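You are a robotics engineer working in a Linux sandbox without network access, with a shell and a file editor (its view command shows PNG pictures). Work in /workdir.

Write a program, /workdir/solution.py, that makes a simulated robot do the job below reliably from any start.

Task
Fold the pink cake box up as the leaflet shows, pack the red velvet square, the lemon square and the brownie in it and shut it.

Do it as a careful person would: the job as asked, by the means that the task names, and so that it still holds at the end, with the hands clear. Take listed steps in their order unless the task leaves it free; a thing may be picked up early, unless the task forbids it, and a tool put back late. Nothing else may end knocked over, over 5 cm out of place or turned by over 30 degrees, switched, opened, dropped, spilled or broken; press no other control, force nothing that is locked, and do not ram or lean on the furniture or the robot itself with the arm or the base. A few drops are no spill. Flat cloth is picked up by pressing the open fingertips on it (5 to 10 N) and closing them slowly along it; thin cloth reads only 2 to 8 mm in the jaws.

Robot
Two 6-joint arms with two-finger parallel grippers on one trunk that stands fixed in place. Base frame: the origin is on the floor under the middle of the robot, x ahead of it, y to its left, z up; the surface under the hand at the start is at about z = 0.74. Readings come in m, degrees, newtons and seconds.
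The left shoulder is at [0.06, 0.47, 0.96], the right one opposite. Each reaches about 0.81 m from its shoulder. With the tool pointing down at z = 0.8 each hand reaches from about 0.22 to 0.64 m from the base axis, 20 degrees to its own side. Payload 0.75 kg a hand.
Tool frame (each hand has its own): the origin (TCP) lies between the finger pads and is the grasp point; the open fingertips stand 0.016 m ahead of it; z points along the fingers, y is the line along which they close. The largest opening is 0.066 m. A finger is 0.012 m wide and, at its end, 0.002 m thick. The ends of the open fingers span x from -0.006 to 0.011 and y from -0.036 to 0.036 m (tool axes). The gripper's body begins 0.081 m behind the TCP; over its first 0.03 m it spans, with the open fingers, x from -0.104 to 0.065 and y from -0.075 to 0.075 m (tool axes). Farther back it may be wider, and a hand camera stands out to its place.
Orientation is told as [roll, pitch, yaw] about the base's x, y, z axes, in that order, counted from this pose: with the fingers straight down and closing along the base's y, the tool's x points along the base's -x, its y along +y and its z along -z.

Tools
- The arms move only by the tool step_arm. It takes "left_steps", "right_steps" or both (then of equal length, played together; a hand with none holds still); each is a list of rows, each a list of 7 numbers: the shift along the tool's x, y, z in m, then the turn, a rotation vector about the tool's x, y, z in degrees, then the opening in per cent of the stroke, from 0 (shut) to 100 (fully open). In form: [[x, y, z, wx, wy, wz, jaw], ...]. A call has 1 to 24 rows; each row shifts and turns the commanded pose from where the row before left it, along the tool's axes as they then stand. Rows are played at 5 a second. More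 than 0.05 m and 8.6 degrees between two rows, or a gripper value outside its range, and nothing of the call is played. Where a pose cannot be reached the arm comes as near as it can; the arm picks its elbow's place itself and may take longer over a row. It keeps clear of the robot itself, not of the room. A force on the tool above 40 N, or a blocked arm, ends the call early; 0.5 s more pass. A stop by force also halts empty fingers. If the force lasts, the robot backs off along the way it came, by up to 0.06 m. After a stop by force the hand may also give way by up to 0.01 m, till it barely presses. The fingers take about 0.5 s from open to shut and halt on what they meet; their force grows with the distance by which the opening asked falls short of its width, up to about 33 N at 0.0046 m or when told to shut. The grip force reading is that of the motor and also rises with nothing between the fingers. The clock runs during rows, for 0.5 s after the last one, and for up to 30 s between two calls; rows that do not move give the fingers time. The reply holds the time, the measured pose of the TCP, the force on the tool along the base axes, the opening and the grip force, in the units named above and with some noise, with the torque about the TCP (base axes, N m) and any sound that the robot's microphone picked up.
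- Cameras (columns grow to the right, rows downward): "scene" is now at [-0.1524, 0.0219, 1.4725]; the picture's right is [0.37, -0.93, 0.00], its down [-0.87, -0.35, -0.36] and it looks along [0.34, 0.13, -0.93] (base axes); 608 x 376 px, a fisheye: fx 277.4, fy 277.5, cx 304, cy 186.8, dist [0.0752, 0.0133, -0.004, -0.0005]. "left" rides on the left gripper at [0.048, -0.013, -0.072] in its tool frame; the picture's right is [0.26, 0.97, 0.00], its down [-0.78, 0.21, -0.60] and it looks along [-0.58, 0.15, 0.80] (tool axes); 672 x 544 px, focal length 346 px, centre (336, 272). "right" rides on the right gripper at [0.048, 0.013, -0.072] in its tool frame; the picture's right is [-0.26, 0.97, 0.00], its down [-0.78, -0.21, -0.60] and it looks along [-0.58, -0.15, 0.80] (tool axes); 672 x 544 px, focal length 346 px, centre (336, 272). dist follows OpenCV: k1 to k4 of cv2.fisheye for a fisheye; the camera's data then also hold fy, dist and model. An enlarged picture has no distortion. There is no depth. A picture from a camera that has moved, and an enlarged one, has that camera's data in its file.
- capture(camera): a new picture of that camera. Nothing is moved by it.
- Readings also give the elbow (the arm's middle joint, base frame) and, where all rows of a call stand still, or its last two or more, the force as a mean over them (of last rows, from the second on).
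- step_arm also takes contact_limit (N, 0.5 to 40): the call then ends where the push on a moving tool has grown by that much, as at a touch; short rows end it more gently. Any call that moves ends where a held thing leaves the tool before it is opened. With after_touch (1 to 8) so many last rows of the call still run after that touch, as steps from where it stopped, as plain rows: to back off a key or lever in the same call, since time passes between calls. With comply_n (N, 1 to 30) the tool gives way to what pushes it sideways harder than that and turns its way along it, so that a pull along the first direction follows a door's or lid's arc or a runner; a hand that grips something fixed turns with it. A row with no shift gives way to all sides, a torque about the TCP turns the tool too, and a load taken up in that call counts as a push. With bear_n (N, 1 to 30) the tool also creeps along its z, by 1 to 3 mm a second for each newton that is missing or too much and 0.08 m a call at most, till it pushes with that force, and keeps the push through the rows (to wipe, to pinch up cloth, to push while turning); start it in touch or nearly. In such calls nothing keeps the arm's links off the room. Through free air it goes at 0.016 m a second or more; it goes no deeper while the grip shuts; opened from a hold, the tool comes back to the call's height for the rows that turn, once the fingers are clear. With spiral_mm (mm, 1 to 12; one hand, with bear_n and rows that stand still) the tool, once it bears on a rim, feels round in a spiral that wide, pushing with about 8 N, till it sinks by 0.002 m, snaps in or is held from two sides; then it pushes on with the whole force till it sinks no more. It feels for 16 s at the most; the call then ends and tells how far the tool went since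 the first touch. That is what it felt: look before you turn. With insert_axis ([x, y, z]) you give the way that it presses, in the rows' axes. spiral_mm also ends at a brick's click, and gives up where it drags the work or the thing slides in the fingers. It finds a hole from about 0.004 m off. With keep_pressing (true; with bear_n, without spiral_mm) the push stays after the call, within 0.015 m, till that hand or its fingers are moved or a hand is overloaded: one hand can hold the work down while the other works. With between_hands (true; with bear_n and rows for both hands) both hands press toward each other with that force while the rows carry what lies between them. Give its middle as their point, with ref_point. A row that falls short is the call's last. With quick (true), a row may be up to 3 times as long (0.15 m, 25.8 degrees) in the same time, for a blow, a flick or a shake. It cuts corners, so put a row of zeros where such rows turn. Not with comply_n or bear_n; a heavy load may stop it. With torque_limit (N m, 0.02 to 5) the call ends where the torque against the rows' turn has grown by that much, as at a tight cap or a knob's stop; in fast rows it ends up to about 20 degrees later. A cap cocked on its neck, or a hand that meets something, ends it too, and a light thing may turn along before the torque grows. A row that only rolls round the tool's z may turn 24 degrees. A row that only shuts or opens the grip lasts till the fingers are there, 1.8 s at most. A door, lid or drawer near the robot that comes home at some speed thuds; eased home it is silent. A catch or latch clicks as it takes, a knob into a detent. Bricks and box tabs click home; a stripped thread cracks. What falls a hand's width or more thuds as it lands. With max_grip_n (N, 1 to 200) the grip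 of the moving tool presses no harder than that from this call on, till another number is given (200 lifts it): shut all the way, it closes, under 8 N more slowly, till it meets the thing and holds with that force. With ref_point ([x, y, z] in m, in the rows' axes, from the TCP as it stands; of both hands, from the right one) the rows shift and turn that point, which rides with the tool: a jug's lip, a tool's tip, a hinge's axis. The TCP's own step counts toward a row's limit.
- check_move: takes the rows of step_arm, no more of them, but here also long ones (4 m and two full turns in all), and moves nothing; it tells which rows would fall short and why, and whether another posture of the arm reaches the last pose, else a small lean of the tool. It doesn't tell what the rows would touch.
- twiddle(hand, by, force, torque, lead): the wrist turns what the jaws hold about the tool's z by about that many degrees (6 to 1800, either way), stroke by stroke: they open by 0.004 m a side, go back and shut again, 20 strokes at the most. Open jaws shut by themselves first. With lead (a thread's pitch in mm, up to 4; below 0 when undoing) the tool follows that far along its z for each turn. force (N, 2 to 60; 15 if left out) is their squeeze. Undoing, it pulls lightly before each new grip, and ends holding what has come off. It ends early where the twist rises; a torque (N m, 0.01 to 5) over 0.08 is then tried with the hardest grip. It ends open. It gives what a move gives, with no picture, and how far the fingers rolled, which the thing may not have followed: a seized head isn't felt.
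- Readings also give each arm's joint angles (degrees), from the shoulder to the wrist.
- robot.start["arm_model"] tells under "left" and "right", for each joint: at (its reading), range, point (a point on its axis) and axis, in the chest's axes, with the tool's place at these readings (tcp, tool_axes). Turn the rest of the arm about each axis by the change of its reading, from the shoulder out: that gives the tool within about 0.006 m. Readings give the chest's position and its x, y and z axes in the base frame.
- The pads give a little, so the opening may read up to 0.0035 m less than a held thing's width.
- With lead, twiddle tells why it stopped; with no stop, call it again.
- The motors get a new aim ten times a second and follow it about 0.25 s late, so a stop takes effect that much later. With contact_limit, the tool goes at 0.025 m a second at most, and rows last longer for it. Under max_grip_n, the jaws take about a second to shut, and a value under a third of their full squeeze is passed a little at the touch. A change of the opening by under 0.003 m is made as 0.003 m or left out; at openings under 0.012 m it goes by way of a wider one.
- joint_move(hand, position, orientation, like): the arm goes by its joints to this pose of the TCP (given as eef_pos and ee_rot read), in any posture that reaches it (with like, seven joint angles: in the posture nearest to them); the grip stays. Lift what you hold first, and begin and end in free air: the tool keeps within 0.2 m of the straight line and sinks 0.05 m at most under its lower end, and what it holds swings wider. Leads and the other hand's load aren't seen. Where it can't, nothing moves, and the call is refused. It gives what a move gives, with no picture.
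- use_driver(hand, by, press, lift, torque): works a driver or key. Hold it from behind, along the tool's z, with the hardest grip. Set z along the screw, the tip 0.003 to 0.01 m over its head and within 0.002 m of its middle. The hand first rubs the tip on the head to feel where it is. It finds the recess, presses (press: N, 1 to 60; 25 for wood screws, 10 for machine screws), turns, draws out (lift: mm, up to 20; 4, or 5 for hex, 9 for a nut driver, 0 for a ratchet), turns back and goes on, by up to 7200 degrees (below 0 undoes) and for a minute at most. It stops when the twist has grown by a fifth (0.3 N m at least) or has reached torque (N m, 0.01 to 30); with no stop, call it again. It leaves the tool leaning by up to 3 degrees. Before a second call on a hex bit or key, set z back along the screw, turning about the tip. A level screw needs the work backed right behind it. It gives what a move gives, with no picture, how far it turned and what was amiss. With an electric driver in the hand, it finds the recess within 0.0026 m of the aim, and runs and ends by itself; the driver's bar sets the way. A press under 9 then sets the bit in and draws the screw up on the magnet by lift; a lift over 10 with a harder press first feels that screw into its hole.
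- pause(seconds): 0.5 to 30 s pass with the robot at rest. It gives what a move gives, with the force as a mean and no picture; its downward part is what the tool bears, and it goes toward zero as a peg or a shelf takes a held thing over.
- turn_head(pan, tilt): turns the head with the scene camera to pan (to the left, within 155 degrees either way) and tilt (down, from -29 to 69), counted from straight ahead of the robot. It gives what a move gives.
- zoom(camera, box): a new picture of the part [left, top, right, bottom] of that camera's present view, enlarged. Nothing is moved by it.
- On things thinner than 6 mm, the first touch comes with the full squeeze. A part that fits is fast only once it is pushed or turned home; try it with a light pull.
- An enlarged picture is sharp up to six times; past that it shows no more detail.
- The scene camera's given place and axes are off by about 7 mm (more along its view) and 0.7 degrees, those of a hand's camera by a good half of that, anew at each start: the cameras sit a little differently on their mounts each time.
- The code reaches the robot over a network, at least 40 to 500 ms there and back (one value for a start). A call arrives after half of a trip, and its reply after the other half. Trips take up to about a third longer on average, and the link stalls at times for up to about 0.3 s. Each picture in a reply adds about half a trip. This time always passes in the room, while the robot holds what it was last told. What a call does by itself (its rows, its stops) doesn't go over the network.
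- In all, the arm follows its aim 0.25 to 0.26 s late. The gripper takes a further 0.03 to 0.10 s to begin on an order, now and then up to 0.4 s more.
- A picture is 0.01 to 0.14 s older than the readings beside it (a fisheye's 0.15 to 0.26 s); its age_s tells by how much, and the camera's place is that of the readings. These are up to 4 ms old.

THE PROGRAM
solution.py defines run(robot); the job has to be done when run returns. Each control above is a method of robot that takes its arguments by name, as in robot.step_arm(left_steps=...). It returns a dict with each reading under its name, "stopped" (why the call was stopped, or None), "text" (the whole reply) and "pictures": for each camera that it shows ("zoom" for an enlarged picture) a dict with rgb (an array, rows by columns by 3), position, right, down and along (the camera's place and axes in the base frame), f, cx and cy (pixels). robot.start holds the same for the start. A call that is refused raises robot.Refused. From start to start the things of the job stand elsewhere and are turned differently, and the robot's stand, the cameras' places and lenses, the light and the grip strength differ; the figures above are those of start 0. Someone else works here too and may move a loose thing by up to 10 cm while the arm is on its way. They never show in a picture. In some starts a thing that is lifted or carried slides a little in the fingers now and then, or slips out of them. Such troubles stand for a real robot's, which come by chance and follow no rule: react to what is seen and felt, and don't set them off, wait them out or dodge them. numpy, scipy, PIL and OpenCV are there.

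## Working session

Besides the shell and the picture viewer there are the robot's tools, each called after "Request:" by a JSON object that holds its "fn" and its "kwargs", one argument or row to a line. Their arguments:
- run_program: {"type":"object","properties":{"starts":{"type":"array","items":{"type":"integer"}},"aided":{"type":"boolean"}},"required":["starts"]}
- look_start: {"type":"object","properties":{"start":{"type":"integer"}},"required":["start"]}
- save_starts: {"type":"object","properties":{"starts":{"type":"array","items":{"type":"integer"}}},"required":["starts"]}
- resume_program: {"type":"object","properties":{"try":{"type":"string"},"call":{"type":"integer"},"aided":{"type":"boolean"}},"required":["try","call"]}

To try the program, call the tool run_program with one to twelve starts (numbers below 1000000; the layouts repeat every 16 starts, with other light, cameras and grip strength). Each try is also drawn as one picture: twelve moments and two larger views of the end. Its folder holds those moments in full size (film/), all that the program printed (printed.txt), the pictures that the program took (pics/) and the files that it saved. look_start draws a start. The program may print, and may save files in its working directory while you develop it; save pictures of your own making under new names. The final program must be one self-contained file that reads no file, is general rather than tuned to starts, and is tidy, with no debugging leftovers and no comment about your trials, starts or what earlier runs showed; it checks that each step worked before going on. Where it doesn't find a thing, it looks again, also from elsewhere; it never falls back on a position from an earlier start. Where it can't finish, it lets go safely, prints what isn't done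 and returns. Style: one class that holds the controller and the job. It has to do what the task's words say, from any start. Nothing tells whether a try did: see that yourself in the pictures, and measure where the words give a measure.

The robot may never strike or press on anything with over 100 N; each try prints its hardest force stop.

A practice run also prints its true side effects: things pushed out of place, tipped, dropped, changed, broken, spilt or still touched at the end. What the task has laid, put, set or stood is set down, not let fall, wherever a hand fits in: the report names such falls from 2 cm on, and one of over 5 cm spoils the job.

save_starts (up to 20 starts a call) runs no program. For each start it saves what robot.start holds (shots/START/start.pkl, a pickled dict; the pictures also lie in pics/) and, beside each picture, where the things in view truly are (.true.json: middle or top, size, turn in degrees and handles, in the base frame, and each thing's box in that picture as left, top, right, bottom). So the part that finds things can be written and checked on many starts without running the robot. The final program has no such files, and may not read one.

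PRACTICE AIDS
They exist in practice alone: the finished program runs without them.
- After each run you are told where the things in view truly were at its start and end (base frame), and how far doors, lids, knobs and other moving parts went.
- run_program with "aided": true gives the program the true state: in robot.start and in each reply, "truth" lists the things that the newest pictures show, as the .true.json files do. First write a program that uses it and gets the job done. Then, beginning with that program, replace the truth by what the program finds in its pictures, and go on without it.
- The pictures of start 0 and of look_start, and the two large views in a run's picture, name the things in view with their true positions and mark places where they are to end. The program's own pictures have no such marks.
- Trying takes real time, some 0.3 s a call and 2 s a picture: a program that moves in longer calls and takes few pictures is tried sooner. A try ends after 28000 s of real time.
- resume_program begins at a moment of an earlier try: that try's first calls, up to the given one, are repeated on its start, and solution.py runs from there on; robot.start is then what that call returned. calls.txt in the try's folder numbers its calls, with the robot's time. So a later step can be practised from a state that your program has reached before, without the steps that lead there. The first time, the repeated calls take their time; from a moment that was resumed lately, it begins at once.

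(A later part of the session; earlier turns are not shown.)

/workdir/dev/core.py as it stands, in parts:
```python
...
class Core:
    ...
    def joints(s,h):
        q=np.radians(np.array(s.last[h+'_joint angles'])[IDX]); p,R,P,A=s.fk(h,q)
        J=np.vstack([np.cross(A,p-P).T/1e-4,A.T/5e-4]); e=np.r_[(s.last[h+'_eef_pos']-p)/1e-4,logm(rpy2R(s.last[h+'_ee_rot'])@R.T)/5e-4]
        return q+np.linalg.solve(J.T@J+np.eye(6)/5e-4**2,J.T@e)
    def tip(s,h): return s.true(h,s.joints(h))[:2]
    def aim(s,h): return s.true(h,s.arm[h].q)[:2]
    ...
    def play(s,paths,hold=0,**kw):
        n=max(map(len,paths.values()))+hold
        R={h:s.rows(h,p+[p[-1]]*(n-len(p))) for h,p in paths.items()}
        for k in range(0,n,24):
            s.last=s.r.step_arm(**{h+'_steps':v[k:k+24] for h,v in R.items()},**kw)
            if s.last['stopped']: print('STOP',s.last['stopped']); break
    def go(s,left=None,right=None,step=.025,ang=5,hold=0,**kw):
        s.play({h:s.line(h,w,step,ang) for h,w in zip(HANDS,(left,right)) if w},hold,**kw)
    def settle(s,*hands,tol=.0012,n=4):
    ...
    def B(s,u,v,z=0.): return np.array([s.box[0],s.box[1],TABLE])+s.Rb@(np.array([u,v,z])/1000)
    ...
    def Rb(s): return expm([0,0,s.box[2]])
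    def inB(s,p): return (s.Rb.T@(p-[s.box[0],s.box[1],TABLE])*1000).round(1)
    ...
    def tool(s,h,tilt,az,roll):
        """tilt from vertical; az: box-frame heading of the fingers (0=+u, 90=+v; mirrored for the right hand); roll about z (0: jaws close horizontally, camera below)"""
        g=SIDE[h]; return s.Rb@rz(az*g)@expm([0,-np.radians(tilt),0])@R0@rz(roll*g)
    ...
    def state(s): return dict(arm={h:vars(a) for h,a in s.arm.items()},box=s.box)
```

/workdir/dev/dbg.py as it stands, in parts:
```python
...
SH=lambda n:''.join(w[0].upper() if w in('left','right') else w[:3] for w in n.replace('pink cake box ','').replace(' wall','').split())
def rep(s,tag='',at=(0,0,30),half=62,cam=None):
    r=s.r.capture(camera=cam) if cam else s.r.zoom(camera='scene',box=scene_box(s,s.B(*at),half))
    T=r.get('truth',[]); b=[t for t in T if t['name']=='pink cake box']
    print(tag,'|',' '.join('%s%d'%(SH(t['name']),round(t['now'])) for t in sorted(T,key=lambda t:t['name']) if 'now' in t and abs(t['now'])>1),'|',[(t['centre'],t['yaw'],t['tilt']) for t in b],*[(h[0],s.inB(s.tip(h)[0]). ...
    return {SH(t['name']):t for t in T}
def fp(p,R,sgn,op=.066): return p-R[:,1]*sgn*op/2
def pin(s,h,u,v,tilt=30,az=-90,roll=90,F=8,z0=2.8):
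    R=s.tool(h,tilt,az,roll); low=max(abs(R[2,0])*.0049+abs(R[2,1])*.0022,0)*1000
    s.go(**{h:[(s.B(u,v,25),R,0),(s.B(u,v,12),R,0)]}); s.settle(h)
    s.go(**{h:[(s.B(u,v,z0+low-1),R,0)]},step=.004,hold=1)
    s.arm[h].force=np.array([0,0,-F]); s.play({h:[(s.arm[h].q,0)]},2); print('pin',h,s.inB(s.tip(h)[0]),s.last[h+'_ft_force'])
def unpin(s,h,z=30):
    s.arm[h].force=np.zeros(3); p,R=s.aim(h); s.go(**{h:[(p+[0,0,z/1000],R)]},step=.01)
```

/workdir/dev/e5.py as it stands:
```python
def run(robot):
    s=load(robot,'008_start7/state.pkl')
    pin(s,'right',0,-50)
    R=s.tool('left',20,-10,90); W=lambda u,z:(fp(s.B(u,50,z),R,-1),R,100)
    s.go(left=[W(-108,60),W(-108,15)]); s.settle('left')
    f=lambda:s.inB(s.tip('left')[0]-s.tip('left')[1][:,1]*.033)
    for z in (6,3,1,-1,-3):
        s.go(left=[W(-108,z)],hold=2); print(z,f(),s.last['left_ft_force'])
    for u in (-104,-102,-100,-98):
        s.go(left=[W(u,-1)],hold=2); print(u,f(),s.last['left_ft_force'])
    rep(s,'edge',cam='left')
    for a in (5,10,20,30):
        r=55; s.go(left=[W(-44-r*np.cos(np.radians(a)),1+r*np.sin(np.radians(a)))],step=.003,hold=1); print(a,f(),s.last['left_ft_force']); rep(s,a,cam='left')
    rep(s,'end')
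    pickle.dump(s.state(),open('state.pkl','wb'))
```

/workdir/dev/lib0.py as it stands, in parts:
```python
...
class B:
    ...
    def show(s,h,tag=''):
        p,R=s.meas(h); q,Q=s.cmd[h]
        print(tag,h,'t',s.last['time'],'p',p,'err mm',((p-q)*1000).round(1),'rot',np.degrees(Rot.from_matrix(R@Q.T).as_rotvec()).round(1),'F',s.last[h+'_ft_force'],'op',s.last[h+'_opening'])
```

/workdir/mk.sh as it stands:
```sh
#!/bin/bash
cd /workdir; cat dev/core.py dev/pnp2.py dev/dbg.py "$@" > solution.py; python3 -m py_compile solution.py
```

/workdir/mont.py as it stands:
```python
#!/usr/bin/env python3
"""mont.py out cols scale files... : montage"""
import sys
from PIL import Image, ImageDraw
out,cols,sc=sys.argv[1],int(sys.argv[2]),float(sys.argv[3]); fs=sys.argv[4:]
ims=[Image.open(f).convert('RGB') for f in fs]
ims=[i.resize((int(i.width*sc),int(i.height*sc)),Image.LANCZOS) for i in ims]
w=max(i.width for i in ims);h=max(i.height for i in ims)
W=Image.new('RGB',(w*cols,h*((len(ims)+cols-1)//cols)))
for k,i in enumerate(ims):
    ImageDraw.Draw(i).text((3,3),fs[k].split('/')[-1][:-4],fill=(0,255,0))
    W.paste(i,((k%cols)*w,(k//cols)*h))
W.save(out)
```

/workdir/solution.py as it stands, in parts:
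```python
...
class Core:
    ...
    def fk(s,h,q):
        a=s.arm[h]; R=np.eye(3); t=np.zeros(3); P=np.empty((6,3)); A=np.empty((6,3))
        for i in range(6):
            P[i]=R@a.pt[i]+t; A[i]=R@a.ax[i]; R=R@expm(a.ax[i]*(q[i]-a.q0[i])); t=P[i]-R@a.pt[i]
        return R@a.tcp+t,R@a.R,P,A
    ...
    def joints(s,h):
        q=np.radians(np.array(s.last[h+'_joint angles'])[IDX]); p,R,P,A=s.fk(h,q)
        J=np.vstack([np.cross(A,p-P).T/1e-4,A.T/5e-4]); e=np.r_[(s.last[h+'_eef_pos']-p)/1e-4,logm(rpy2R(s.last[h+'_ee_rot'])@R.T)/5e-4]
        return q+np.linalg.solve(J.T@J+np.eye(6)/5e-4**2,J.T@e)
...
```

Request:
{"fn": "resume_program", "kwargs": {
  "try": "runs/008_start7",
  "call": 47,
  "aided": true
}}

```text
start 7: the program crashed; ended at 57 s after 0 calls; force stops 0; side effects: none; picture: runs/011_start7/film.png
truly, at the start (base frame, m): pink cake box middle [0.347, -0.011, 0.741], turned -82.0 degrees; red velvet square middle [0.338, 0.334, 0.755], turned 145.0 degrees; pink cake box inside top [0.351, -0.011, 0.743], turned -82.0 degrees; lemon square middle [0.418, 0.264, 0.754], turned 124.0 degrees; brownie middle [0.433, -0.307, 0.752], turned -84.0 degrees; pink cake box front wall middle [0.275, -0.021, 0.741], turned to -0.0 degrees (shut 90.0, open 0.0); pink cake box right front ear middle [0.294, -0.144, 0.741], turned to -0.0 degrees (shut 90.0, open 0.0); pink cake box right outer wall middle [0.367, -0.147, 0.741], turned to -0.0 degrees (shut 90.0, open 0.0); pink cake box right wall top middle [0.371, -0.179, 0.741], turned to -0.0 degrees (shut 90.0, open 0.0); pink cake box back wall middle [0.42, -0.001, 0.741], turned to -0.0 degrees (shut 90.0, open 0.0); pink cake box right back ear middle [0.436, -0.124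, 0.741], turned to 0.0 degrees (shut 90.0, open 0.0); pink cake box left front ear middle [0.259, 0.101, 0.741], turned to -0.0 degrees (shut 90.0, open 0.0); pink cake box right inner wall middle [0.376, -0.211, 0.741], turned to 0.0 degrees (shut 90.0, open 0.0); pink cake box left outer wall middle [0.328, 0.125, 0.741], turned to -0.0 degrees (shut 90.0, open 0.0); pink cake box left back ear middle [0.401, 0.121, 0.741], turned to 0.0 degrees (shut 90.0, open 0.0); pink cake box lid middle [0.491, 0.009, 0.741], turned to -0.0 degrees (shut 90.0, open 0.0)
truly, at the end (base frame, m): pink cake box middle [0.347, -0.011, 0.741], turned -82.0 degrees; red velvet square middle [0.338, 0.334, 0.755], turned 145.0 degrees; pink cake box inside top [0.351, -0.011, 0.743], turned -82.0 degrees; lemon square middle [0.418, 0.264, 0.754], turned 124.0 degrees; brownie middle [0.433, -0.307, 0.752], turned -84.0 degrees; pink cake box right outer wall middle [0.367, -0.147, 0.741], turned to -0.0 degrees (shut 90.0, open 0.0); pink cake box left outer wall middle [0.328, 0.125, 0.741], turned to -0.0 degrees (shut 90.0, open 0.0); pink cake box right wall top middle [0.371, -0.179, 0.741], turned to -0.0 degrees (shut 90.0, open 0.0); pink cake box left wall top middle [0.324, 0.157, 0.741], turned to -0.0 degrees (shut 90.0, open 0.0); pink cake box right front ear middle [0.294, -0.144, 0.741], turned to -0.0 degrees (shut 90.0, open 0.0); pink cake box left front ear middle [0.259, 0.101, 0.741], turned to -0.0 degrees (shut 90.0, open 0.0); pink cake box right inner wall middle [0.376, -0.211, 0.741], turned to 0.0 degrees (shut 90.0, open 0.0); pink cake box right back ear middle [0.436, -0.124, 0.741], turned to 0.0 degrees (shut 90.0, open 0.0); pink cake box left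 back ear middle [0.401, 0.121, 0.741], turned to 0.0 degrees (shut 90.0, open 0.0); pink cake box left inner wall middle [0.319, 0.188, 0.741], turned to -0.0 degrees (shut 90.0, open 0.0); pink cake box front wall middle [0.275, -0.021, 0.741], turned to -0.0 degrees (shut 90.0, open 0.0)
truly, parts that move: pink cake box front wall turns from 90 (shut) to 0 (open) degrees: -0 at the start, -0 to -0 on the way, -0 at the end; pink cake box right front ear turns from 90 (shut) to 0 (open) degrees: -0 at the start, -0 to -0 on the way, -0 at the end; pink cake box right outer wall turns from 90 (shut) to 0 (open) degrees: -0 at the start, -0 to -0 on the way, -0 at the end; pink cake box right wall top turns from 90 (shut) to 0 (open) degrees: -0 at the start, -0 to -0 on the way, -0 at the end; pink cake box back wall turns from 90 (shut) to 0 (open) degrees: -0 at the start, -0 to -0 on the way, -0 at the end; pink cake box right back ear turns from 90 (shut) to 0 (open) degrees: 0 at the start, 0 to 0 on the way, 0 at the end; pink cake box left front ear turns from 90 (shut) to 0 (open) degrees: -0 at the start, -0 to -0 on the way, -0 at the end; pink cake box right inner wall turns from 90 (shut) to 0 (open) degrees: 0 at the start, 0 to 0 on the way, 0 at the end
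Traceback (most recent call last):
  File "solution.py", line 221, in run
    pin(s,'right',0,-50)
    ~~~^^^^^^^^^^^^^^^^^
  File "solution.py", line 214, in pin
    s.go(**{h:[(s.B(u,v,25),R,0),(s.B(u,v,12),R,0)]}); s.settle(h)
    ~~~~^^^^^^^^^^^^^^^^^^^^^^^^^^^^^^^^^^^^^^^^^^^^^
  File "solution.py", line 90, in go
    s.play({h:s.line(h,w,step,ang) for h,w in zip(HANDS,(left,right)) if w},hold,**kw)
              ~~~~~~^^^^^^^^^^^^^^
  File "solution.py", line 70, in line
    if e>.003: raise RuntimeError(f'unreachable {h} {e:.3f} {np.degrees(q).round(0)}')
               ^^^^^^^^^^^^^^^^^^^^^^^^^^^^^^^^^^^^^^^^^^^^^^^^^^^^^^^^^^^^^^^^^^^^^^^
RuntimeError: unreachable right 0.007 [  45.   34.  103.   48.   31. -173.]
```

```bash
cd /workdir; cat > dev/mock.py <<'E'
"""dry run of solution.py: perfect tracking, no pictures"""
import sys,os,pickle,numpy as np
os.chdir('/tmp'); G={'__name__':'m'}; exec(open('/workdir/solution.py').read(),G)
class Mock:
    class Refused(Exception): pass
    def __init__(m):
        m.start=pickle.load(open('/workdir/shots/7/start.pkl','rb')); m.start['truth']=[]; m.n=0
    def reply(m):
        m.n+=1; r=dict(m.start); r['stopped']=None; r['text']=''
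        for h in G['HANDS']:
            q=m.s.arm[h].q; p,R=m.s.fk(h,q)[:2]; r[h+'_eef_pos']=p; r[h+'_ee_rot']=G['R2rpy'](R); r[h+'_joint angles']=np.degrees(np.insert(q,2,0)); r[h+'_opening']=m.s.arm[h].jaw*.00066
        return r
    def __getattr__(m,k): return lambda **kw:m.reply()
m=Mock(); old=G['load']
def load(robot,f):
    m.s=s=old(robot,f); s.last=m.reply(); s.snap=lambda h:None; return s
G['load']=load; G['rep']=lambda *a,**k:{}; G['print']=(lambda *a,**k:None) if len(sys.argv)<2 else print; G['MOCK']=True
G['run'](m); print('mock ok',m.n,'calls')
E
sed -i 's/python3 -m py_compile solution.py/python3 dev\/mock.py 2>\&1 | tail -${T:-5}/' mk.sh; sed -i 's/tilt=30,az=-90,roll=90/tilt=30,az=-90,roll=-90/' dev/dbg.py; ./mk.sh dev/e5.py
```

```text
mock ok 18 calls
```

Request:
{"fn": "resume_program", "kwargs": {
  "try": "runs/008_start7",
  "call": 47,
  "aided": true
}}

```text
start 7: the program ran to its end; ended at 91 s after 30 calls; force stops 0; side effects: cake box is still touched; picture: runs/012_start7/film.png
truly, at the start (base frame, m): pink cake box middle [0.347, -0.011, 0.741], turned -82.0 degrees; red velvet square middle [0.338, 0.334, 0.755], turned 145.0 degrees; pink cake box inside top [0.351, -0.011, 0.743], turned -82.0 degrees; lemon square middle [0.418, 0.264, 0.754], turned 124.0 degrees; brownie middle [0.433, -0.307, 0.752], turned -84.0 degrees; pink cake box front wall middle [0.275, -0.021, 0.741], turned to -0.0 degrees (shut 90.0, open 0.0); pink cake box right front ear middle [0.294, -0.144, 0.741], turned to -0.0 degrees (shut 90.0, open 0.0); pink cake box right outer wall middle [0.367, -0.147, 0.741], turned to -0.0 degrees (shut 90.0, open 0.0); pink cake box right wall top middle [0.371, -0.179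, 0.741], turned to -0.0 degrees (shut 90.0, open 0.0); pink cake box back wall middle [0.42, -0.001, 0.741], turned to -0.0 degrees (shut 90.0, open 0.0); pink cake box right back ear middle [0.436, -0.124, 0.741], turned to 0.0 degrees (shut 90.0, open 0.0); pink cake box left front ear middle [0.259, 0.101, 0.741], turned to -0.0 degrees (shut 90.0, open 0.0); pink cake box right inner wall middle [0.376, -0.211, 0.741], turned to 0.0 degrees (shut 90.0, open 0.0); pink cake box left outer wall middle [0.328, 0.125, 0.741], turned to -0.0 degrees (shut 90.0, open 0.0); pink cake box left back ear middle [0.401, 0.121, 0.741], turned to 0.0 degrees (shut 90.0, open 0.0); pink cake box lid middle [0.491, 0.009, 0.741], turned to -0.0 degrees (shut 90.0, open 0.0)
truly, at the end (base frame, m): pink cake box middle [0.348, -0.011, 0.741], turned -82.0 degrees; red velvet square middle [0.338, 0.334, 0.755], turned 145.0 degrees; pink cake box inside top [0.352, -0.011, 0.743], turned -82.0 degrees; brownie middle [0.433, -0.307, 0.752], turned -84.0 degrees; pink cake box right outer wall middle [0.367, -0.147, 0.741], turned to 0.0 degrees (shut 90.0, open 0.0); pink cake box right back ear middle [0.436, -0.124, 0.741], turned to 0.0 degrees (shut 90.0, open 0.0); pink cake box back wall middle [0.42, -0.001, 0.741], turned to 0.0 degrees (shut 90.0, open 0.0); pink cake box front wall middle [0.276, -0.022, 0.741], turned to 0.0 degrees (shut 90.0, open 0.0); pink cake box right front ear middle [0.294, -0.144, 0.741], turned to 0.0 degrees (shut 90.0, open 0.0); pink cake box right wall top middle [0.372, -0.179, 0.741], turned to -0.0 degrees (shut 90.0, open 0.0); pink cake box left front ear middle [0.259, 0.101, 0.742], turned to 0.0 degrees (shut 90.0, open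 0.0); pink cake box right inner wall middle [0.376, -0.211, 0.741], turned to -0.0 degrees (shut 90.0, open 0.0); pink cake box left outer wall middle [0.328, 0.125, 0.741], turned to -0.0 degrees (shut 90.0, open 0.0); pink cake box right lid wing middle [0.507, -0.108, 0.741], turned to 0.0 degrees (shut 90.0, open 0.0); pink cake box lid middle [0.491, 0.009, 0.741], turned to -0.0 degrees (shut 90.0, open 0.0); pink cake box left wall top middle [0.324, 0.157, 0.741], turned to -0.0 degrees (shut 90.0, open 0.0)
truly, parts that move: pink cake box front wall turns from 90 (shut) to 0 (open) degrees: -0 at the start, -0 to -0 on the way, 0 at the end; pink cake box right front ear turns from 90 (shut) to 0 (open) degrees: -0 at the start, -0 to -0 on the way, 0 at the end; pink cake box right outer wall turns from 90 (shut) to 0 (open) degrees: -0 at the start, -0 to -0 on the way, 0 at the end; pink cake box right wall top turns from 90 (shut) to 0 (open) degrees: -0 at the start, -0 to -0 on the way, -0 at the end; pink cake box back wall turns from 90 (shut) to 0 (open) degrees: -0 at the start, -0 to -0 on the way, 0 at the end; pink cake box right back ear turns from 90 (shut) to 0 (open) degrees: 0 at the start, 0 to 0 on the way, 0 at the end; pink cake box left front ear turns from 90 (shut) to 0 (open) degrees: -0 at the start, -0 to -0 on the way, 0 at the end; pink cake box right inner wall turns from 90 (shut) to 0 (open) degrees: 0 at the start, 0 to 0 on the way, -0 at the end
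pin right [ -0.9 -50.2   2.2] [-0.6, 1.4, 12.2]
6 [-106.7   47.7   22.4] [-3.6, 14.6, 6.8]
3 [-106.9   47.4   22.5] [-3.4, 12.9, 6.4]
1 [-106.8   47.1   22.7] [-2.3, 11.7, 6.4]
-1 [-106.8   46.8   22.7] [-2.7, 10.3, 5.3]
-3 [-106.8   46.5   22.4] [-2.6, 10.6, 5.7]
-104 [-101.    45.7   35.4] [1.0, -2.5, -7.0]
-102 [-99.9  41.8  26.5] [0.5, -2.0, 5.2]
-100 [-98.9  42.8  25.2] [-0.5, 1.9, 5.3]
-98 [-97.8  43.1  24.6] [-2.3, 2.6, 3.8]
edge |  | [([0.348, -0.011, 0.741], -82.0, 0)] ('l', [-67.2, 37.9, 35.7], [1.1, -6.7, 25.4]) ('r', [-0.9, -50.3, 2.1], [-0.8, -0.4, -0.8])
5 [-97.6  45.2  38.7] [-0.3, 1.9, -6.6]
5 |  | [([0.348, -0.011, 0.741], -82.0, 0)] ('l', [-67.0, 39.9, 49.8], [1.8, -4.6, 32.8]) ('r', [-0.9, -50.3, 2.1], [-0.9, -0.4, -0.8])
10 [-96.2  45.7  44.2] [-1.2, 1.8, -7.8]
10 |  | [([0.348, -0.011, 0.741], -82.0, 0)] ('l', [-65.6, 40.3, 55.3], [2.6, -4.0, 33.4]) ('r', [-0.9, -50.3, 2.1], [-0.9, -0.4, -0.8])
20 [-94.6  45.4  53.5] [-0.5, -0.4, -8.3]
20 |  | [([0.348, -0.011, 0.741], -82.0, 0)] ('l', [-63.9, 40.2, 64.6], [1.8, -4.2, 33.5]) ('r', [-0.9, -50.3, 2.1], [-0.9, -0.4, -0.8])
30 [-90.   46.   62.9] [-1.9, 2.0, -7.8]
30 |  | [([0.348, -0.011, 0.741], -82.0, 0)] ('l', [-59.4, 40.9, 74.0], [2.2, -3.5, 34.2]) ('r', [-0.9, -50.3, 2.1], [-0.9, -0.4, -0.8])
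end |  | [([0.348, -0.011, 0.741], -82.0, 0)] ('l', [-59.4, 40.9, 74.0], [2.2, -3.5, 34.2]) ('r', [-0.9, -50.3, 2.1], [-0.9, -0.4, -0.8])
```

```bash
cd /workdir; d=runs/012_start7; python3 mont.py /tmp/m.png 2 .9 $(ls $d/pics/*_left.png | tail -1) $(ls $d/pics/*zoom.png | tail -1); tail -32 $d/calls.txt | tr '\n' ';'
```

```text
46 55.8 s step_arm;47 57.0 s turn_head;48 60.7 s step_arm;49 61.8 s step_arm;50 62.9 s step_arm;51 64.3 s step_arm;52 65.6 s step_arm;53 68.7 s step_arm;54 69.5 s step_arm;55 70.4 s step_arm;56 71.5 s step_arm;57 72.3 s step_arm;58 73.2 s step_arm;59 74.5 s step_arm;60 75.7 s step_arm;61 77.0 s step_arm;62 78.2 s step_arm;63 79.5 s step_arm;64 80.8 s step_arm;65 82.0 s step_arm;66 83.3 s step_arm;67 83.5 s capture;68 85.0 s step_arm;69 85.2 s capture;70 86.5 s step_arm;71 86.7 s capture;72 88.5 s step_arm;73 88.6 s capture;74 90.3 s step_arm;75 90.5 s capture;76 90.8 s capture;77 91.0 s zoom;
```

View /tmp/m.png

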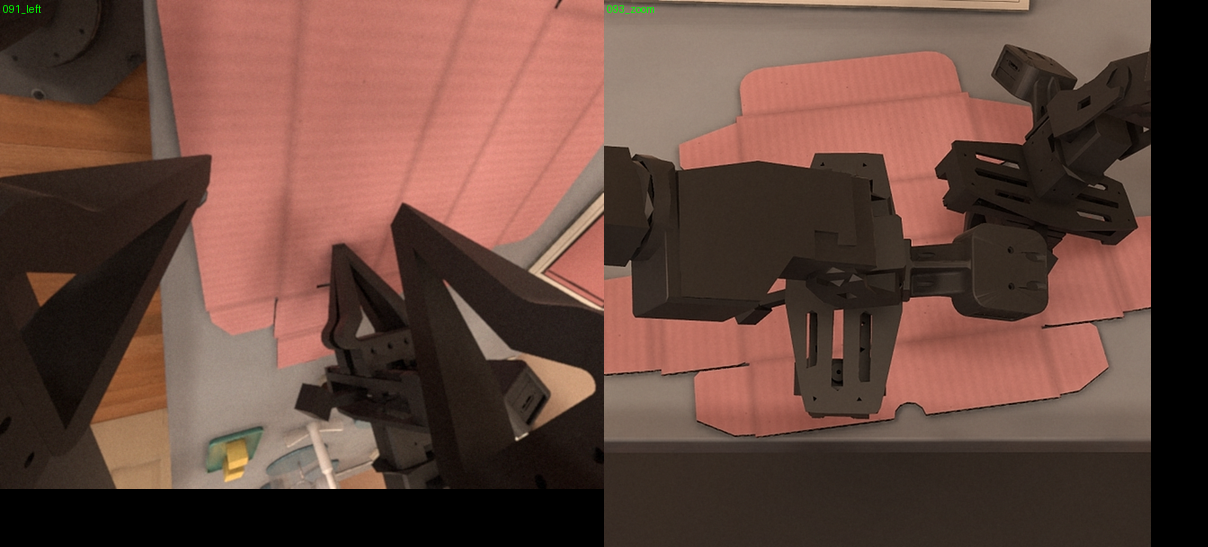

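```bash
cd /workdir; python3 - <<'E'
s=open('dev/core.py').read()
s=s.replace("            if s.last['stopped']: print('STOP',s.last['stopped']); break","""            for l in s.last['text'].split('\\n'):
                if not l.startswith(('time','left_','right_','chest','head','left joints','right joints')): print('  TEXT',l[:300])
            if s.last['stopped']: print('STOP',s.last['stopped']); break""")
open('dev/core.py','w').write(s)
E
cat > dev/e5.py <<'E'
def run(robot):
    s=load(robot,'008_start7/state.pkl')
    pin(s,'right',0,0,tilt=35)
    R=s.tool('left',40,-90,-90); W=lambda v,z:(fp(s.B(24,v,z),R,1),R,100)
    s.go(left=[W(234,60),W(234,15)]); s.settle('left')
    f=lambda:s.inB(s.tip('left')[0]+s.tip('left')[1][:,1]*.033)
    for z in (3,0,-2):
        s.go(left=[W(234,z)],hold=2); print(z,f(),s.last['left_ft_force'])
    for v in (229,227,225,223):
        s.go(left=[W(v,0)],hold=2); print(v,f(),s.last['left_ft_force'])
    rep(s,'edge',cam='left')
    for a in (5,10,20,30):
        r=50; s.go(left=[W(173+r*np.cos(np.radians(a)),1+r*np.sin(np.radians(a)))],step=.003,hold=1); print(a,f(),s.last['left_ft_force']); rep(s,a,cam='left')
    rep(s,'end',(0,150,20))
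    pickle.dump(s.state(),open('state.pkl','wb'))
E
./mk.sh dev/e5.py
```

```text
mock ok 16 calls
```

Request:
{"fn": "resume_program", "kwargs": {
  "try": "runs/008_start7",
  "call": 47,
  "aided": true
}}

```text
start 7: the program ran to its end; ended at 84 s after 23 calls; force stops 0; side effects: cake box is still touched; picture: runs/013_start7/film.png
truly, at the start (base frame, m): pink cake box middle [0.347, -0.011, 0.741], turned -82.0 degrees; red velvet square middle [0.338, 0.334, 0.755], turned 145.0 degrees; pink cake box inside top [0.351, -0.011, 0.743], turned -82.0 degrees; lemon square middle [0.418, 0.264, 0.754], turned 124.0 degrees; brownie middle [0.433, -0.307, 0.752], turned -84.0 degrees; pink cake box front wall middle [0.275, -0.021, 0.741], turned to -0.0 degrees (shut 90.0, open 0.0); pink cake box right front ear middle [0.294, -0.144, 0.741], turned to -0.0 degrees (shut 90.0, open 0.0); pink cake box right outer wall middle [0.367, -0.147, 0.741], turned to -0.0 degrees (shut 90.0, open 0.0); pink cake box right wall top middle [0.371, -0.179, 0.741], turned to -0.0 degrees (shut 90.0, open 0.0); pink cake box back wall middle [0.42, -0.001, 0.741], turned to -0.0 degrees (shut 90.0, open 0.0); pink cake box right back ear middle [0.436, -0.124, 0.741], turned to 0.0 degrees (shut 90.0, open 0.0); pink cake box left front ear middle [0.259, 0.101, 0.741], turned to -0.0 degrees (shut 90.0, open 0.0); pink cake box right inner wall middle [0.376, -0.211, 0.741], turned to 0.0 degrees (shut 90.0, open 0.0); pink cake box left outer wall middle [0.328, 0.125, 0.741], turned to -0.0 degrees (shut 90.0, open 0.0); pink cake box left back ear middle [0.401, 0.121, 0.741], turned to 0.0 degrees (shut 90.0, open 0.0); pink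 cake box lid middle [0.491, 0.009, 0.741], turned to -0.0 degrees (shut 90.0, open 0.0)
truly, at the end (base frame, m): pink cake box middle [0.348, -0.012, 0.741], turned -82.0 degrees; red velvet square middle [0.338, 0.334, 0.755], turned 145.0 degrees; pink cake box inside top [0.352, -0.012, 0.743], turned -82.0 degrees; lemon square middle [0.418, 0.264, 0.754], turned 124.0 degrees; brownie middle [0.433, -0.307, 0.752], turned -84.0 degrees; pink cake box left inner wall middle [0.321, 0.187, 0.743], turned to 1.1 degrees (shut 90.0, open 0.0); pink cake box back wall middle [0.421, -0.002, 0.741], turned to 0.0 degrees (shut 90.0, open 0.0); pink cake box left wall top middle [0.325, 0.156, 0.742], turned to 1.0 degrees (shut 90.0, open 0.0); pink cake box front wall middle [0.276, -0.022, 0.742], turned to 0.0 degrees (shut 90.0, open 0.0); pink cake box left outer wall middle [0.33, 0.124, 0.742], turned to 0.1 degrees (shut 90.0, open 0.0); pink cake box left back ear middle [0.402, 0.12, 0.741], turned to 0.0 degrees (shut 90.0, open 0.0); pink cake box right outer wall middle [0.367, -0.148, 0.742], turned to 0.0 degrees (shut 90.0, open 0.0); pink cake box right back ear middle [0.436, -0.125, 0.741], turned to 0.0 degrees (shut 90.0, open 0.0); pink cake box right front ear middle [0.294, -0.144, 0.742], turned to 0.0 degrees (shut 90.0, open 0.0); pink cake box lid middle [0.491, 0.007, 0.741], turned to -0.0 degrees (shut 90.0, open 0.0); pink cake box left front ear middle [0.261, 0.101, 0.742], turned to 0.0 degrees (shut 90.0, open 0.0)
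truly, parts that move: pink cake box front wall turns from 90 (shut) to 0 (open) degrees: -0 at the start, -0 to -0 on the way, 0 at the end; pink cake box right front ear turns from 90 (shut) to 0 (open) degrees: -0 at the start, -0 to -0 on the way, 0 at the end; pink cake box right outer wall turns from 90 (shut) to 0 (open) degrees: -0 at the start, -0 to -0 on the way, 0 at the end; pink cake box right wall top turns from 90 (shut) to 0 (open) degrees: -0 at the start, -0 to -0 on the way, -0 at the end; pink cake box back wall turns from 90 (shut) to 0 (open) degrees: -0 at the start, -0 to -0 on the way, 0 at the end; pink cake box right back ear turns from 90 (shut) to 0 (open) degrees: 0 at the start, 0 to 0 on the way, 0 at the end; pink cake box left front ear turns from 90 (shut) to 0 (open) degrees: -0 at the start, -0 to -0 on the way, 0 at the end; pink cake box right inner wall turns from 90 (shut) to 0 (open) degrees: 0 at the start, 0 to 0 on the way, 0 at the end
pin right [0.2 0.7 2.6] [-2.9, -3.7, 14.7]
3 [ 24.6 232.7   1.7] [-7.9, 5.2, 6.5]
0 [ 24.9 232.7   0.6] [-12.4, 10.2, 17.6]
-2 [ 25.1 232.6   0.6] [-10.3, 9.2, 18.5]
229 [ 25.6 229.4   1.6] [-2.9, 2.9, -3.7]
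227 [ 26.9 228.    0.8] [-7.3, 7.2, 11.0]
225 [ 27.4 227.6   0.7] [-10.2, 13.5, 15.1]
223 [ 28.1 226.8   0.6] [-12.8, 14.5, 12.7]
edge |  | [([0.348, -0.012, 0.741], -82.0, 0)] ('l', [28.5, 201.6, 21.9], [4.0, 4.5, 0.7]) ('r', [0.8, 0.3, 2.6], [0.7, 0.4, -0.4])
5 [ 24.9 227.3   1.2] [7.2, 0.9, -11.7]
5 |  | [([0.348, -0.012, 0.741], -82.0, 0)] ('l', [25.2, 201.8, 22.1], [0.6, 4.4, -4.5]) ('r', [0.8, 0.3, 2.6], [0.7, 0.4, -0.4])
10 [ 25.  227.1   6.1] [9.1, 1.5, -11.1]
10 | Linn1 Lout1 Ltop2 | [([0.348, -0.012, 0.741], -82.0, 0)] ('l', [25.2, 201.6, 27.0], [0.7, 4.7, -3.9]) ('r', [0.8, 0.2, 2.6], [0.7, 0.3, -0.4])
20 [ 25.6 220.6  16.8] [-0.5, 1.6, -8.0]
20 | Linn1 | [([0.348, -0.012, 0.741], -82.0, 0)] ('l', [25.7, 195.3, 38.0], [1.7, 0.8, -1.3]) ('r', [0.9, 0.0, 2.7], [0.9, 0.1, -0.3])
30 [ 25.9 217.2  24.1] [-0.5, 1.5, -8.1]
30 | Linn1 | [([0.348, -0.012, 0.741], -82.0, 0)] ('l', [26.1, 191.9, 45.3], [2.0, 1.2, -2.0]) ('r', [1.0, 0.0, 2.7], [0.9, 0.2, -0.4])
end | Linn1 | [([0.348, -0.012, 0.741], -82.0, 0)] ('l', [26.1, 191.9, 45.3], [2.0, 1.2, -2.0]) ('r', [1.0, 0.0, 2.7], [0.9, 0.2, -0.4])
```

```bash
cd /workdir
cat > dev/e7.py <<'E'
def run(robot):
    s=load(robot,'013_start7/state.pkl')
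    R=s.tool('left',40,-90,-90); W=lambda v,z:(fp(s.B(24,v,z),R,1),R,100)
    s.go(left=[W(236,25),W(236,8)]); s.settle('left')
    f=lambda:s.inB(s.tip('left')[0]+s.tip('left')[1][:,1]*.033)
    s.go(left=[W(236,0)],step=.004,hold=1)
    for v in (228,224,218,210):
        s.go(left=[W(v,0)],step=.003,hold=1); print(v,f(),s.last['left_ft_force']); rep(s,v,cam='left')
    for v,z in ((200,8),(190,18),(180,28),(170,34)):
        s.go(left=[W(v,z)],step=.005,hold=1); print(v,f(),s.last['left_ft_force']); rep(s,v,cam='left')
    rep(s,'end',(0,150,20))
    s.go(left=[W(240,34)],step=.01,hold=1); rep(s,'rel',cam='left')
    s.last=robot.pause(seconds=10); rep(s,'rel',cam='left')
    pickle.dump(s.state(),open('state.pkl','wb'))
E
./mk.sh dev/e7.py; tail -1 runs/013_start7/calls.txt
```

```text
mock ok 13 calls
70 84.2 s zoom
```

Request:
{"fn": "resume_program", "kwargs": {
  "try": "runs/013_start7",
  "call": 70,
  "aided": true
}}

```text
start 7: the program ran to its end; ended at 116 s after 26 calls; force stops 2, the hardest at 44 N; side effects: cake box is still touched; picture: runs/014_start7/film.png
truly, at the start (base frame, m): pink cake box middle [0.347, -0.011, 0.741], turned -82.0 degrees; red velvet square middle [0.338, 0.334, 0.755], turned 145.0 degrees; pink cake box inside top [0.351, -0.011, 0.743], turned -82.0 degrees; lemon square middle [0.418, 0.264, 0.754], turned 124.0 degrees; brownie middle [0.433, -0.307, 0.752], turned -84.0 degrees; pink cake box front wall middle [0.275, -0.021, 0.741], turned to -0.0 degrees (shut 90.0, open 0.0); pink cake box right front ear middle [0.294, -0.144, 0.741], turned to -0.0 degrees (shut 90.0, open 0.0); pink cake box right outer wall middle [0.367, -0.147, 0.741], turned to -0.0 degrees (shut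 90.0, open 0.0); pink cake box right wall top middle [0.371, -0.179, 0.741], turned to -0.0 degrees (shut 90.0, open 0.0); pink cake box back wall middle [0.42, -0.001, 0.741], turned to -0.0 degrees (shut 90.0, open 0.0); pink cake box right back ear middle [0.436, -0.124, 0.741], turned to 0.0 degrees (shut 90.0, open 0.0); pink cake box left front ear middle [0.259, 0.101, 0.741], turned to -0.0 degrees (shut 90.0, open 0.0); pink cake box right inner wall middle [0.376, -0.211, 0.741], turned to 0.0 degrees (shut 90.0, open 0.0); pink cake box left outer wall middle [0.328, 0.125, 0.741], turned to -0.0 degrees (shut 90.0, open 0.0); pink cake box left back ear middle [0.401, 0.121, 0.741], turned to 0.0 degrees (shut 90.0, open 0.0); pink cake box lid middle [0.491, 0.009, 0.741], turned to -0.0 degrees (shut 90.0, open 0.0)
truly, at the end (base frame, m): pink cake box middle [0.348, -0.012, 0.741], turned -82.0 degrees; red velvet square middle [0.338, 0.334, 0.755], turned 145.0 degrees; pink cake box inside top [0.352, -0.011, 0.743], turned -82.0 degrees; lemon square middle [0.418, 0.264, 0.754], turned 124.0 degrees; brownie middle [0.433, -0.307, 0.752], turned -84.0 degrees; pink cake box back wall middle [0.421, -0.002, 0.741], turned to -0.0 degrees (shut 90.0, open 0.0); pink cake box front wall middle [0.276, -0.022, 0.742], turned to 0.0 degrees (shut 90.0, open 0.0); pink cake box left inner wall middle [0.321, 0.188, 0.743], turned to 1.1 degrees (shut 90.0, open 0.0); pink cake box left wall top middle [0.325, 0.156, 0.742], turned to 1.0 degrees (shut 90.0, open 0.0); pink cake box right outer wall middle [0.367, -0.148, 0.742], turned to 0.0 degrees (shut 90.0, open 0.0); pink cake box right back ear middle [0.436, -0.125, 0.742], turned to 0.0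 degrees (shut 90.0, open 0.0); pink cake box right front ear middle [0.295, -0.144, 0.742], turned to -0.0 degrees (shut 90.0, open 0.0); pink cake box lid middle [0.491, 0.008, 0.741], turned to 0.0 degrees (shut 90.0, open 0.0); pink cake box left outer wall middle [0.33, 0.124, 0.742], turned to 0.1 degrees (shut 90.0, open 0.0); pink cake box left back ear middle [0.402, 0.12, 0.742], turned to 0.0 degrees (shut 90.0, open 0.0); pink cake box left front ear middle [0.261, 0.101, 0.742], turned to -0.0 degrees (shut 90.0, open 0.0)
truly, parts that move: pink cake box front wall turns from 90 (shut) to 0 (open) degrees: -0 at the start, -0 to -0 on the way, 0 at the end; pink cake box right front ear turns from 90 (shut) to 0 (open) degrees: -0 at the start, -0 to -0 on the way, -0 at the end; pink cake box right outer wall turns from 90 (shut) to 0 (open) degrees: -0 at the start, -0 to -0 on the way, 0 at the end; pink cake box right wall top turns from 90 (shut) to 0 (open) degrees: -0 at the start, -0 to -0 on the way, -0 at the end; pink cake box back wall turns from 90 (shut) to 0 (open) degrees: -0 at the start, -0 to -0 on the way, -0 at the end; pink cake box right back ear turns from 90 (shut) to 0 (open) degrees: 0 at the start, 0 to 0 on the way, 0 at the end; pink cake box left front ear turns from 90 (shut) to 0 (open) degrees: -0 at the start, -0 to -0 on the way, -0 at the end; pink cake box right inner wall turns from 90 (shut) to 0 (open) degrees: 0 at the start, 0 to 0 on the way, 0 at the end
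5, 2.6, 6.5]
228 | Linn1 | [([0.348, -0.012, 0.741], -82.0, 0)] ('l', [24.5, 211.6, 21.7], [-0.6, 8.8, 0.5]) ('r', [1.1, 0.1, 2.7], [1.0, 0.3, -0.3])
  TEXT stops so far: 1, the hardest at 40 N
224 [ 23.5 236.6   0.8] [-5.2, 8.8, 8.3]
224 | Linn1 | [([0.348, -0.012, 0.741], -82.0, 0)] ('l', [24.5, 211.4, 22.0], [-1.1, 12.6, 0.8]) ('r', [1.3, 0.3, 3.0], [1.2, 0.5, -0.1])
  TEXT stops so far: 1, the hardest at 40 N
218 [ 23.8 236.3   0.9] [-16.1, 23.8, 19.6]
218 | Linn1 | [([0.348, -0.012, 0.741], -82.0, 0)] ('l', [25.3, 211.0, 21.9], [-1.0, 18.3, 0.7]) ('r', [1.4, 0.4, 3.1], [1.4, 0.6, 0.0])
  TEXT stops so far: 2, the hardest at 44 N
  TEXT stopped in row 3 (left hand): the force on the tool passed its limit at 44 N (the readings are from after the stop); the commanded pose is now the measured one
STOP stopped in row 3 (left hand): the force on the tool passed its limit at 44 N (the readings are from after the stop); the commanded pose is now the measured one
210 [ 25.2 233.3   0.7] [6.2, -5.2, -2.1]
210 | Linn1 | [([0.348, -0.012, 0.741], -82.0, 0)] ('l', [26.7, 207.9, 21.7], [-0.3, 23.3, 0.5]) ('r', [1.0, 0.7, 3.2], [0.9, 0.9, 0.1])
  TEXT stops so far: 2, the hardest at 44 N
200 [ 21.9 227.4  11.7] [-1.2, 2.7, -8.5]
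200 | Linn1 | [([0.348, -0.012, 0.741], -82.0, 0)] ('l', [23.4, 201.9, 32.7], [-4.1, 26.9, 3.5]) ('r', [1.0, 0.7, 3.2], [0.9, 0.8, 0.1])
  TEXT stops so far: 2, the hardest at 44 N
190 [ 22.7 216.6  21.9] [-0.4, 2.1, -8.7]
190 | Linn1 | [([0.348, -0.012, 0.741], -82.0, 0)] ('l', [24.1, 191.2, 42.9], [-3.3, 26.3, 3.7]) ('r', [1.0, 0.7, 3.3], [0.9, 0.8, 0.2])
  TEXT stops so far: 2, the hardest at 44 N
180 [ 23.5 206.9  31.3] [-1.5, 2.1, -8.9]
180 | Linn1 | [([0.348, -0.012, 0.741], -82.0, 0)] ('l', [24.9, 181.6, 52.4], [-2.5, 26.7, 3.1]) ('r', [1.0, 0.6, 3.2], [0.9, 0.8, 0.2])
  TEXT stops so far: 2, the hardest at 44 N
170 [ 24.2 197.1  36.6] [-1.2, 0.4, -8.2]
170 | Linn1 | [([0.348, -0.012, 0.741], -82.0, 0)] ('l', [25.6, 171.7, 57.6], [-1.8, 27.0, 2.4]) ('r', [1.0, 0.6, 3.4], [0.9, 0.7, 0.3])
end | Linn1 | [([0.348, -0.012, 0.741], -82.0, 0)] ('l', [25.6, 171.7, 57.6], [-1.8, 27.0, 2.4]) ('r', [1.0, 0.6, 3.4], [0.9, 0.7, 0.3])
  TEXT stops so far: 2, the hardest at 44 N
rel | Linn1 | [([0.348, -0.012, 0.741], -82.0, 0)] ('l', [25.6, 240.0, 59.7], [-1.6, 25.3, 4.5]) ('r', [1.0, 0.6, 3.4], [0.9, 0.7, 0.3])
rel | Linn1 | [([0.348, -0.012, 0.741], -82.0, 0)] ('l', [24.5, 240.9, 60.6], [-2.9, 26.0, 5.4]) ('r', [0.9, 0.5, 3.4], [0.8, 0.6, 0.3])
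```

```bash
cd /workdir; python3 - <<'E'
s=open('dev/core.py').read()
s=s.replace("'left joints','right joints')): print","'left joints','right joints','stop')): print")
s=s.replace("            if s.last['stopped']: print('STOP',s.last['stopped']); break","""            if s.last['stopped']:
                print('STOP',s.last['stopped'])
                for h in paths: a=s.arm[h]; a.q=s.joints(h); a.cmd=s.fk(h,a.q)[:2]
                break""")
open('dev/core.py','w').write(s)
s=open('dev/dbg.py').read()
s=s.replace("def rep(s,tag='',at=(0,0,30),half=62,cam=None):","def rep(s,tag='',at=(0,0,30),half=62,cam=None,short=False):")
s=s.replace("    print(tag,'|',","    if short: print(tag,'|',' '.join('%s%.1f'%(SH(t['name']),t['now']) for t in sorted(T,key=lambda t:t['name']) if 'now' in t and abs(t['now'])>.25))\n    else: print(tag,'|',")
open('dev/dbg.py','w').write(s)
E
cat > dev/e8.py <<'E'
def trial(s,h,u,v,tilt,F,rad):
    g=SIDE[h]; R=s.tool(h,tilt,-90,-90); W=lambda v,z:(fp(s.B(u,g*v,z),R,g),R,100)
    f=lambda:s.inB(s.tip(h)[0]+s.tip(h)[1][:,1]*.033*g)
    z0=2.2*np.sin(np.radians(tilt)); print('trial',h,u,v,tilt,F)
    s.go(**{h:[W(v+3,40),W(v+3,7)]}); s.settle(h,tol=.0008)
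    s.go(**{h:[W(v+3,z0-.5)]},step=.002,hold=1); print(f(),s.last[h+'_ft_force'])
    s.go(**{h:[W(v,z0)]},step=.001,hold=1); print(f(),s.last[h+'_ft_force'])
    s.arm[h].force=s.Rb@[0,-g*F,0]
    for z in (0,2,4,6,9,12,16,22):
        s.go(**{h:[W(v-z*z/2/rad,z0+z)]},step=.001,hold=1); rep(s,f'{z} {f()} {s.last[h+"_ft_force"]}',cam=h,short=True)
    s.arm[h].force=np.zeros(3); s.go(**{h:[W(v+15,22),W(v+15,50)]}); rep(s,'rel',cam=h,short=True)
def run(robot):
    s=load(robot,'008_start7/state.pkl')
    pin(s,'right',0,-20,tilt=35)
    trial(s,'left',24,227.6,15,4,90)
    trial(s,'left',68,144,15,4,39)
    unpin(s,'right',60); s.go(right=[(s.B(0,-150,80),s.aim('right')[1])])
    pin(s,'left',0,20,tilt=35)
    trial(s,'right',24,227.6,15,9,90)
    pickle.dump(s.state(),open('state.pkl','wb'))
E
./mk.sh dev/e8.py
```

```text
mock ok 45 calls
```

Request:
{"fn": "resume_program", "kwargs": {
  "try": "runs/008_start7",
  "call": 47,
  "aided": true
}}

```text
start 7: the program ran to its end; ended at 155 s after 88 calls; force stops 0; side effects: cake box is still touched; picture: runs/015_start7/film.png
truly, at the start (base frame, m): pink cake box middle [0.347, -0.011, 0.741], turned -82.0 degrees; red velvet square middle [0.338, 0.334, 0.755], turned 145.0 degrees; pink cake box inside top [0.351, -0.011, 0.743], turned -82.0 degrees; lemon square middle [0.418, 0.264, 0.754], turned 124.0 degrees; brownie middle [0.433, -0.307, 0.752], turned -84.0 degrees; pink cake box front wall middle [0.275, -0.021, 0.741], turned to -0.0 degrees (shut 90.0, open 0.0); pink cake box right front ear middle [0.294, -0.144, 0.741], turned to -0.0 degrees (shut 90.0, open 0.0); pink cake box right outer wall middle [0.367, -0.147, 0.741], turned to -0.0 degrees (shut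 90.0, open 0.0); pink cake box right wall top middle [0.371, -0.179, 0.741], turned to -0.0 degrees (shut 90.0, open 0.0); pink cake box back wall middle [0.42, -0.001, 0.741], turned to -0.0 degrees (shut 90.0, open 0.0); pink cake box right back ear middle [0.436, -0.124, 0.741], turned to 0.0 degrees (shut 90.0, open 0.0); pink cake box left front ear middle [0.259, 0.101, 0.741], turned to -0.0 degrees (shut 90.0, open 0.0); pink cake box right inner wall middle [0.376, -0.211, 0.741], turned to 0.0 degrees (shut 90.0, open 0.0); pink cake box left outer wall middle [0.328, 0.125, 0.741], turned to -0.0 degrees (shut 90.0, open 0.0); pink cake box left back ear middle [0.401, 0.121, 0.741], turned to 0.0 degrees (shut 90.0, open 0.0); pink cake box lid middle [0.491, 0.009, 0.741], turned to -0.0 degrees (shut 90.0, open 0.0)
truly, at the end (base frame, m): pink cake box middle [0.347, 0.002, 0.741], turned -83.0 degrees; red velvet square middle [0.338, 0.334, 0.755], turned 145.0 degrees; pink cake box inside top [0.351, 0.002, 0.743], turned -83.0 degrees; lemon square middle [0.418, 0.264, 0.754], turned 124.0 degrees; brownie middle [0.433, -0.307, 0.752], turned -84.0 degrees; pink cake box back wall middle [0.42, 0.01, 0.742], turned to 0.0 degrees (shut 90.0, open 0.0); pink cake box front wall middle [0.275, -0.007, 0.742], turned to 0.0 degrees (shut 90.0, open 0.0); pink cake box right inner wall middle [0.372, -0.198, 0.742], turned to 0.6 degrees (shut 90.0, open 0.0); pink cake box right wall top middle [0.368, -0.167, 0.742], turned to -0.8 degrees (shut 90.0, open 0.0); pink cake box left outer wall middle [0.331, 0.138, 0.742], turned to 0.3 degrees (shut 90.0, open 0.0); pink cake box right outer wall middle [0.364, -0.135, 0.742], turned to 0.2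 degrees (shut 90.0, open 0.0); pink cake box left back ear middle [0.403, 0.133, 0.742], turned to 0.1 degrees (shut 90.0, open 0.0); pink cake box left front ear middle [0.262, 0.116, 0.742], turned to -0.0 degrees (shut 90.0, open 0.0); pink cake box right back ear middle [0.433, -0.113, 0.742], turned to 0.0 degrees (shut 90.0, open 0.0); pink cake box lid middle [0.491, 0.019, 0.742], turned to -0.0 degrees (shut 90.0, open 0.0); pink cake box left wall top middle [0.327, 0.17, 0.742], turned to 0.2 degrees (shut 90.0, open 0.0)
truly, parts that move: pink cake box front wall turns from 90 (shut) to 0 (open) degrees: -0 at the start, -0 to -0 on the way, 0 at the end; pink cake box right front ear turns from 90 (shut) to 0 (open) degrees: -0 at the start, -0 to -0 on the way, -0 at the end; pink cake box right outer wall turns from 90 (shut) to 0 (open) degrees: -0 at the start, -0 to 0.4 on the way, 0.2 at the end; pink cake box right wall top turns from 90 (shut) to 0 (open) degrees: -0 at the start, -0.8 to 13.1 on the way, -0.8 at the end; pink cake box back wall turns from 90 (shut) to 0 (open) degrees: -0 at the start, -0 to -0 on the way, 0 at the end; pink cake box right back ear turns from 90 (shut) to 0 (open) degrees: 0 at the start, 0 to 0 on the way, 0 at the end; pink cake box left front ear turns from 90 (shut) to 0 (open) degrees: -0 at the start, -0 to -0 on the way, -0 at the end; pink cake box right inner wall turns from 90 (shut) to 0 (open) degrees: 0 at the start, 0 to 15.4 on the way, 0.6 at the end
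pin right [  1.  -22.1   2.3] [-3.0, -0.6, 13.4]
trial left 24 227.6 15 4
[ 22.8 232.5  -0.4] [-2.6, 1.8, 9.1]
[ 24.  229.3  -0.6] [-8.4, 7.5, 8.4]
0 [ 23.9 228.3  -0.4] [-9.5, 17.5, 7.6] | 
2 [ 24.1 228.1   0.1] [-0.9, 10.2, -10.1] | Lout0.3
4 [ 24.1 227.7   1.4] [-0.7, 9.5, -9.3] | Lout0.9
6 [ 24.4 227.8   3.6] [0.8, 8.5, -9.8] | Lout2.0
9 [ 25.  226.8   7.7] [1.4, 9.4, -9.2] | Linn1.2 Lout2.6 Ltop1.4
12 [ 25.  225.8  11.5] [0.1, 9.7, -8.4] | Linn6.1 Ltop5.8
16 [ 25.  224.6  16.4] [-0.8, 10.5, -7.9] | Linn8.6 Ltop8.2
22 [ 25.1 223.   22. ] [-2.6, 10.9, -6.7] | Linn11.6 Ltop10.8
rel | Linn0.3
trial left 68 144 15 4
[ 68.4 146.3   0.3] [-2.2, 2.2, 4.7]
[ 68.7 144.6  -0.2] [-11.1, 10.2, 4.2]
0 [ 67.3 141.5   0.5] [-3.1, 11.4, 4.8] | Lbacear0.3 Linn0.3
2 [ 67.3 141.6   0.8] [1.2, 8.0, -8.6] | Lbacear1.4 Linn0.3
4 [ 67.4 141.4   3.1] [0.0, 10.1, -8.4] | Lbacear4.3 Linn0.3
6 [ 67.3 141.1   4.6] [2.8, 6.9, -8.6] | Lbacear6.7 Linn0.3
9 [ 61.  131.8  11.9] [0.5, -0.3, -6.5] | Linn0.3
12 [ 61.7 130.6  15.1] [-0.6, 1.0, -8.7] | Linn0.3
16 [ 61.4 128.6  20.1] [-0.4, 2.3, -7.3] | Linn0.3
22 [ 60.8 126.2  25.4] [-1.3, 1.4, -7.6] | Linn0.3
rel | Linn0.3
pin left [-0.2 19.5  2.5] [-5.6, 5.0, 12.0]
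trial right 24 227.6 15 9
[  23.1 -230.5   -0.4] [-2.3, -1.0, 4.6]
[  25.4 -228.9   -0.1] [-9.3, -8.0, 3.3]
0 [  22.8 -214.9    1.1] [4.3, -15.1, 3.0] | Lout0.3 Rout0.4 Rtop0.3
2 [  20.9 -212.6    2.6] [7.5, -10.4, -7.8] | Lout0.3 Rinn1.4 Rtop1.2
4 [  21.2 -212.1    5.6] [6.8, -10.2, -7.7] | Lout0.3 Rinn3.0 Rtop2.3
6 [  21.3 -211.7    6.9] [5.1, -12.1, -8.3] | Lout0.3 Rinn3.8 Rtop2.9
9 [  21.5 -211.3   10.5] [1.4, -13.9, -6.6] | Lout0.3 Rinn5.8 Rtop4.5
12 [  21.5 -210.4   14.7] [3.2, -13.2, -6.0] | Lout0.3 Rinn8.2 Rtop6.3
16 [  21.7 -208.7   20.7] [2.4, -12.8, -4.4] | Lout0.3 Rinn11.4 Rtop9.2
22 [  21.8 -205.3   28.1] [-0.9, -12.4, -3.8] | Lout0.3 Rinn15.4 Rtop13.1
rel | Lout0.3 Rinn0.6 Rtop-0.8
```

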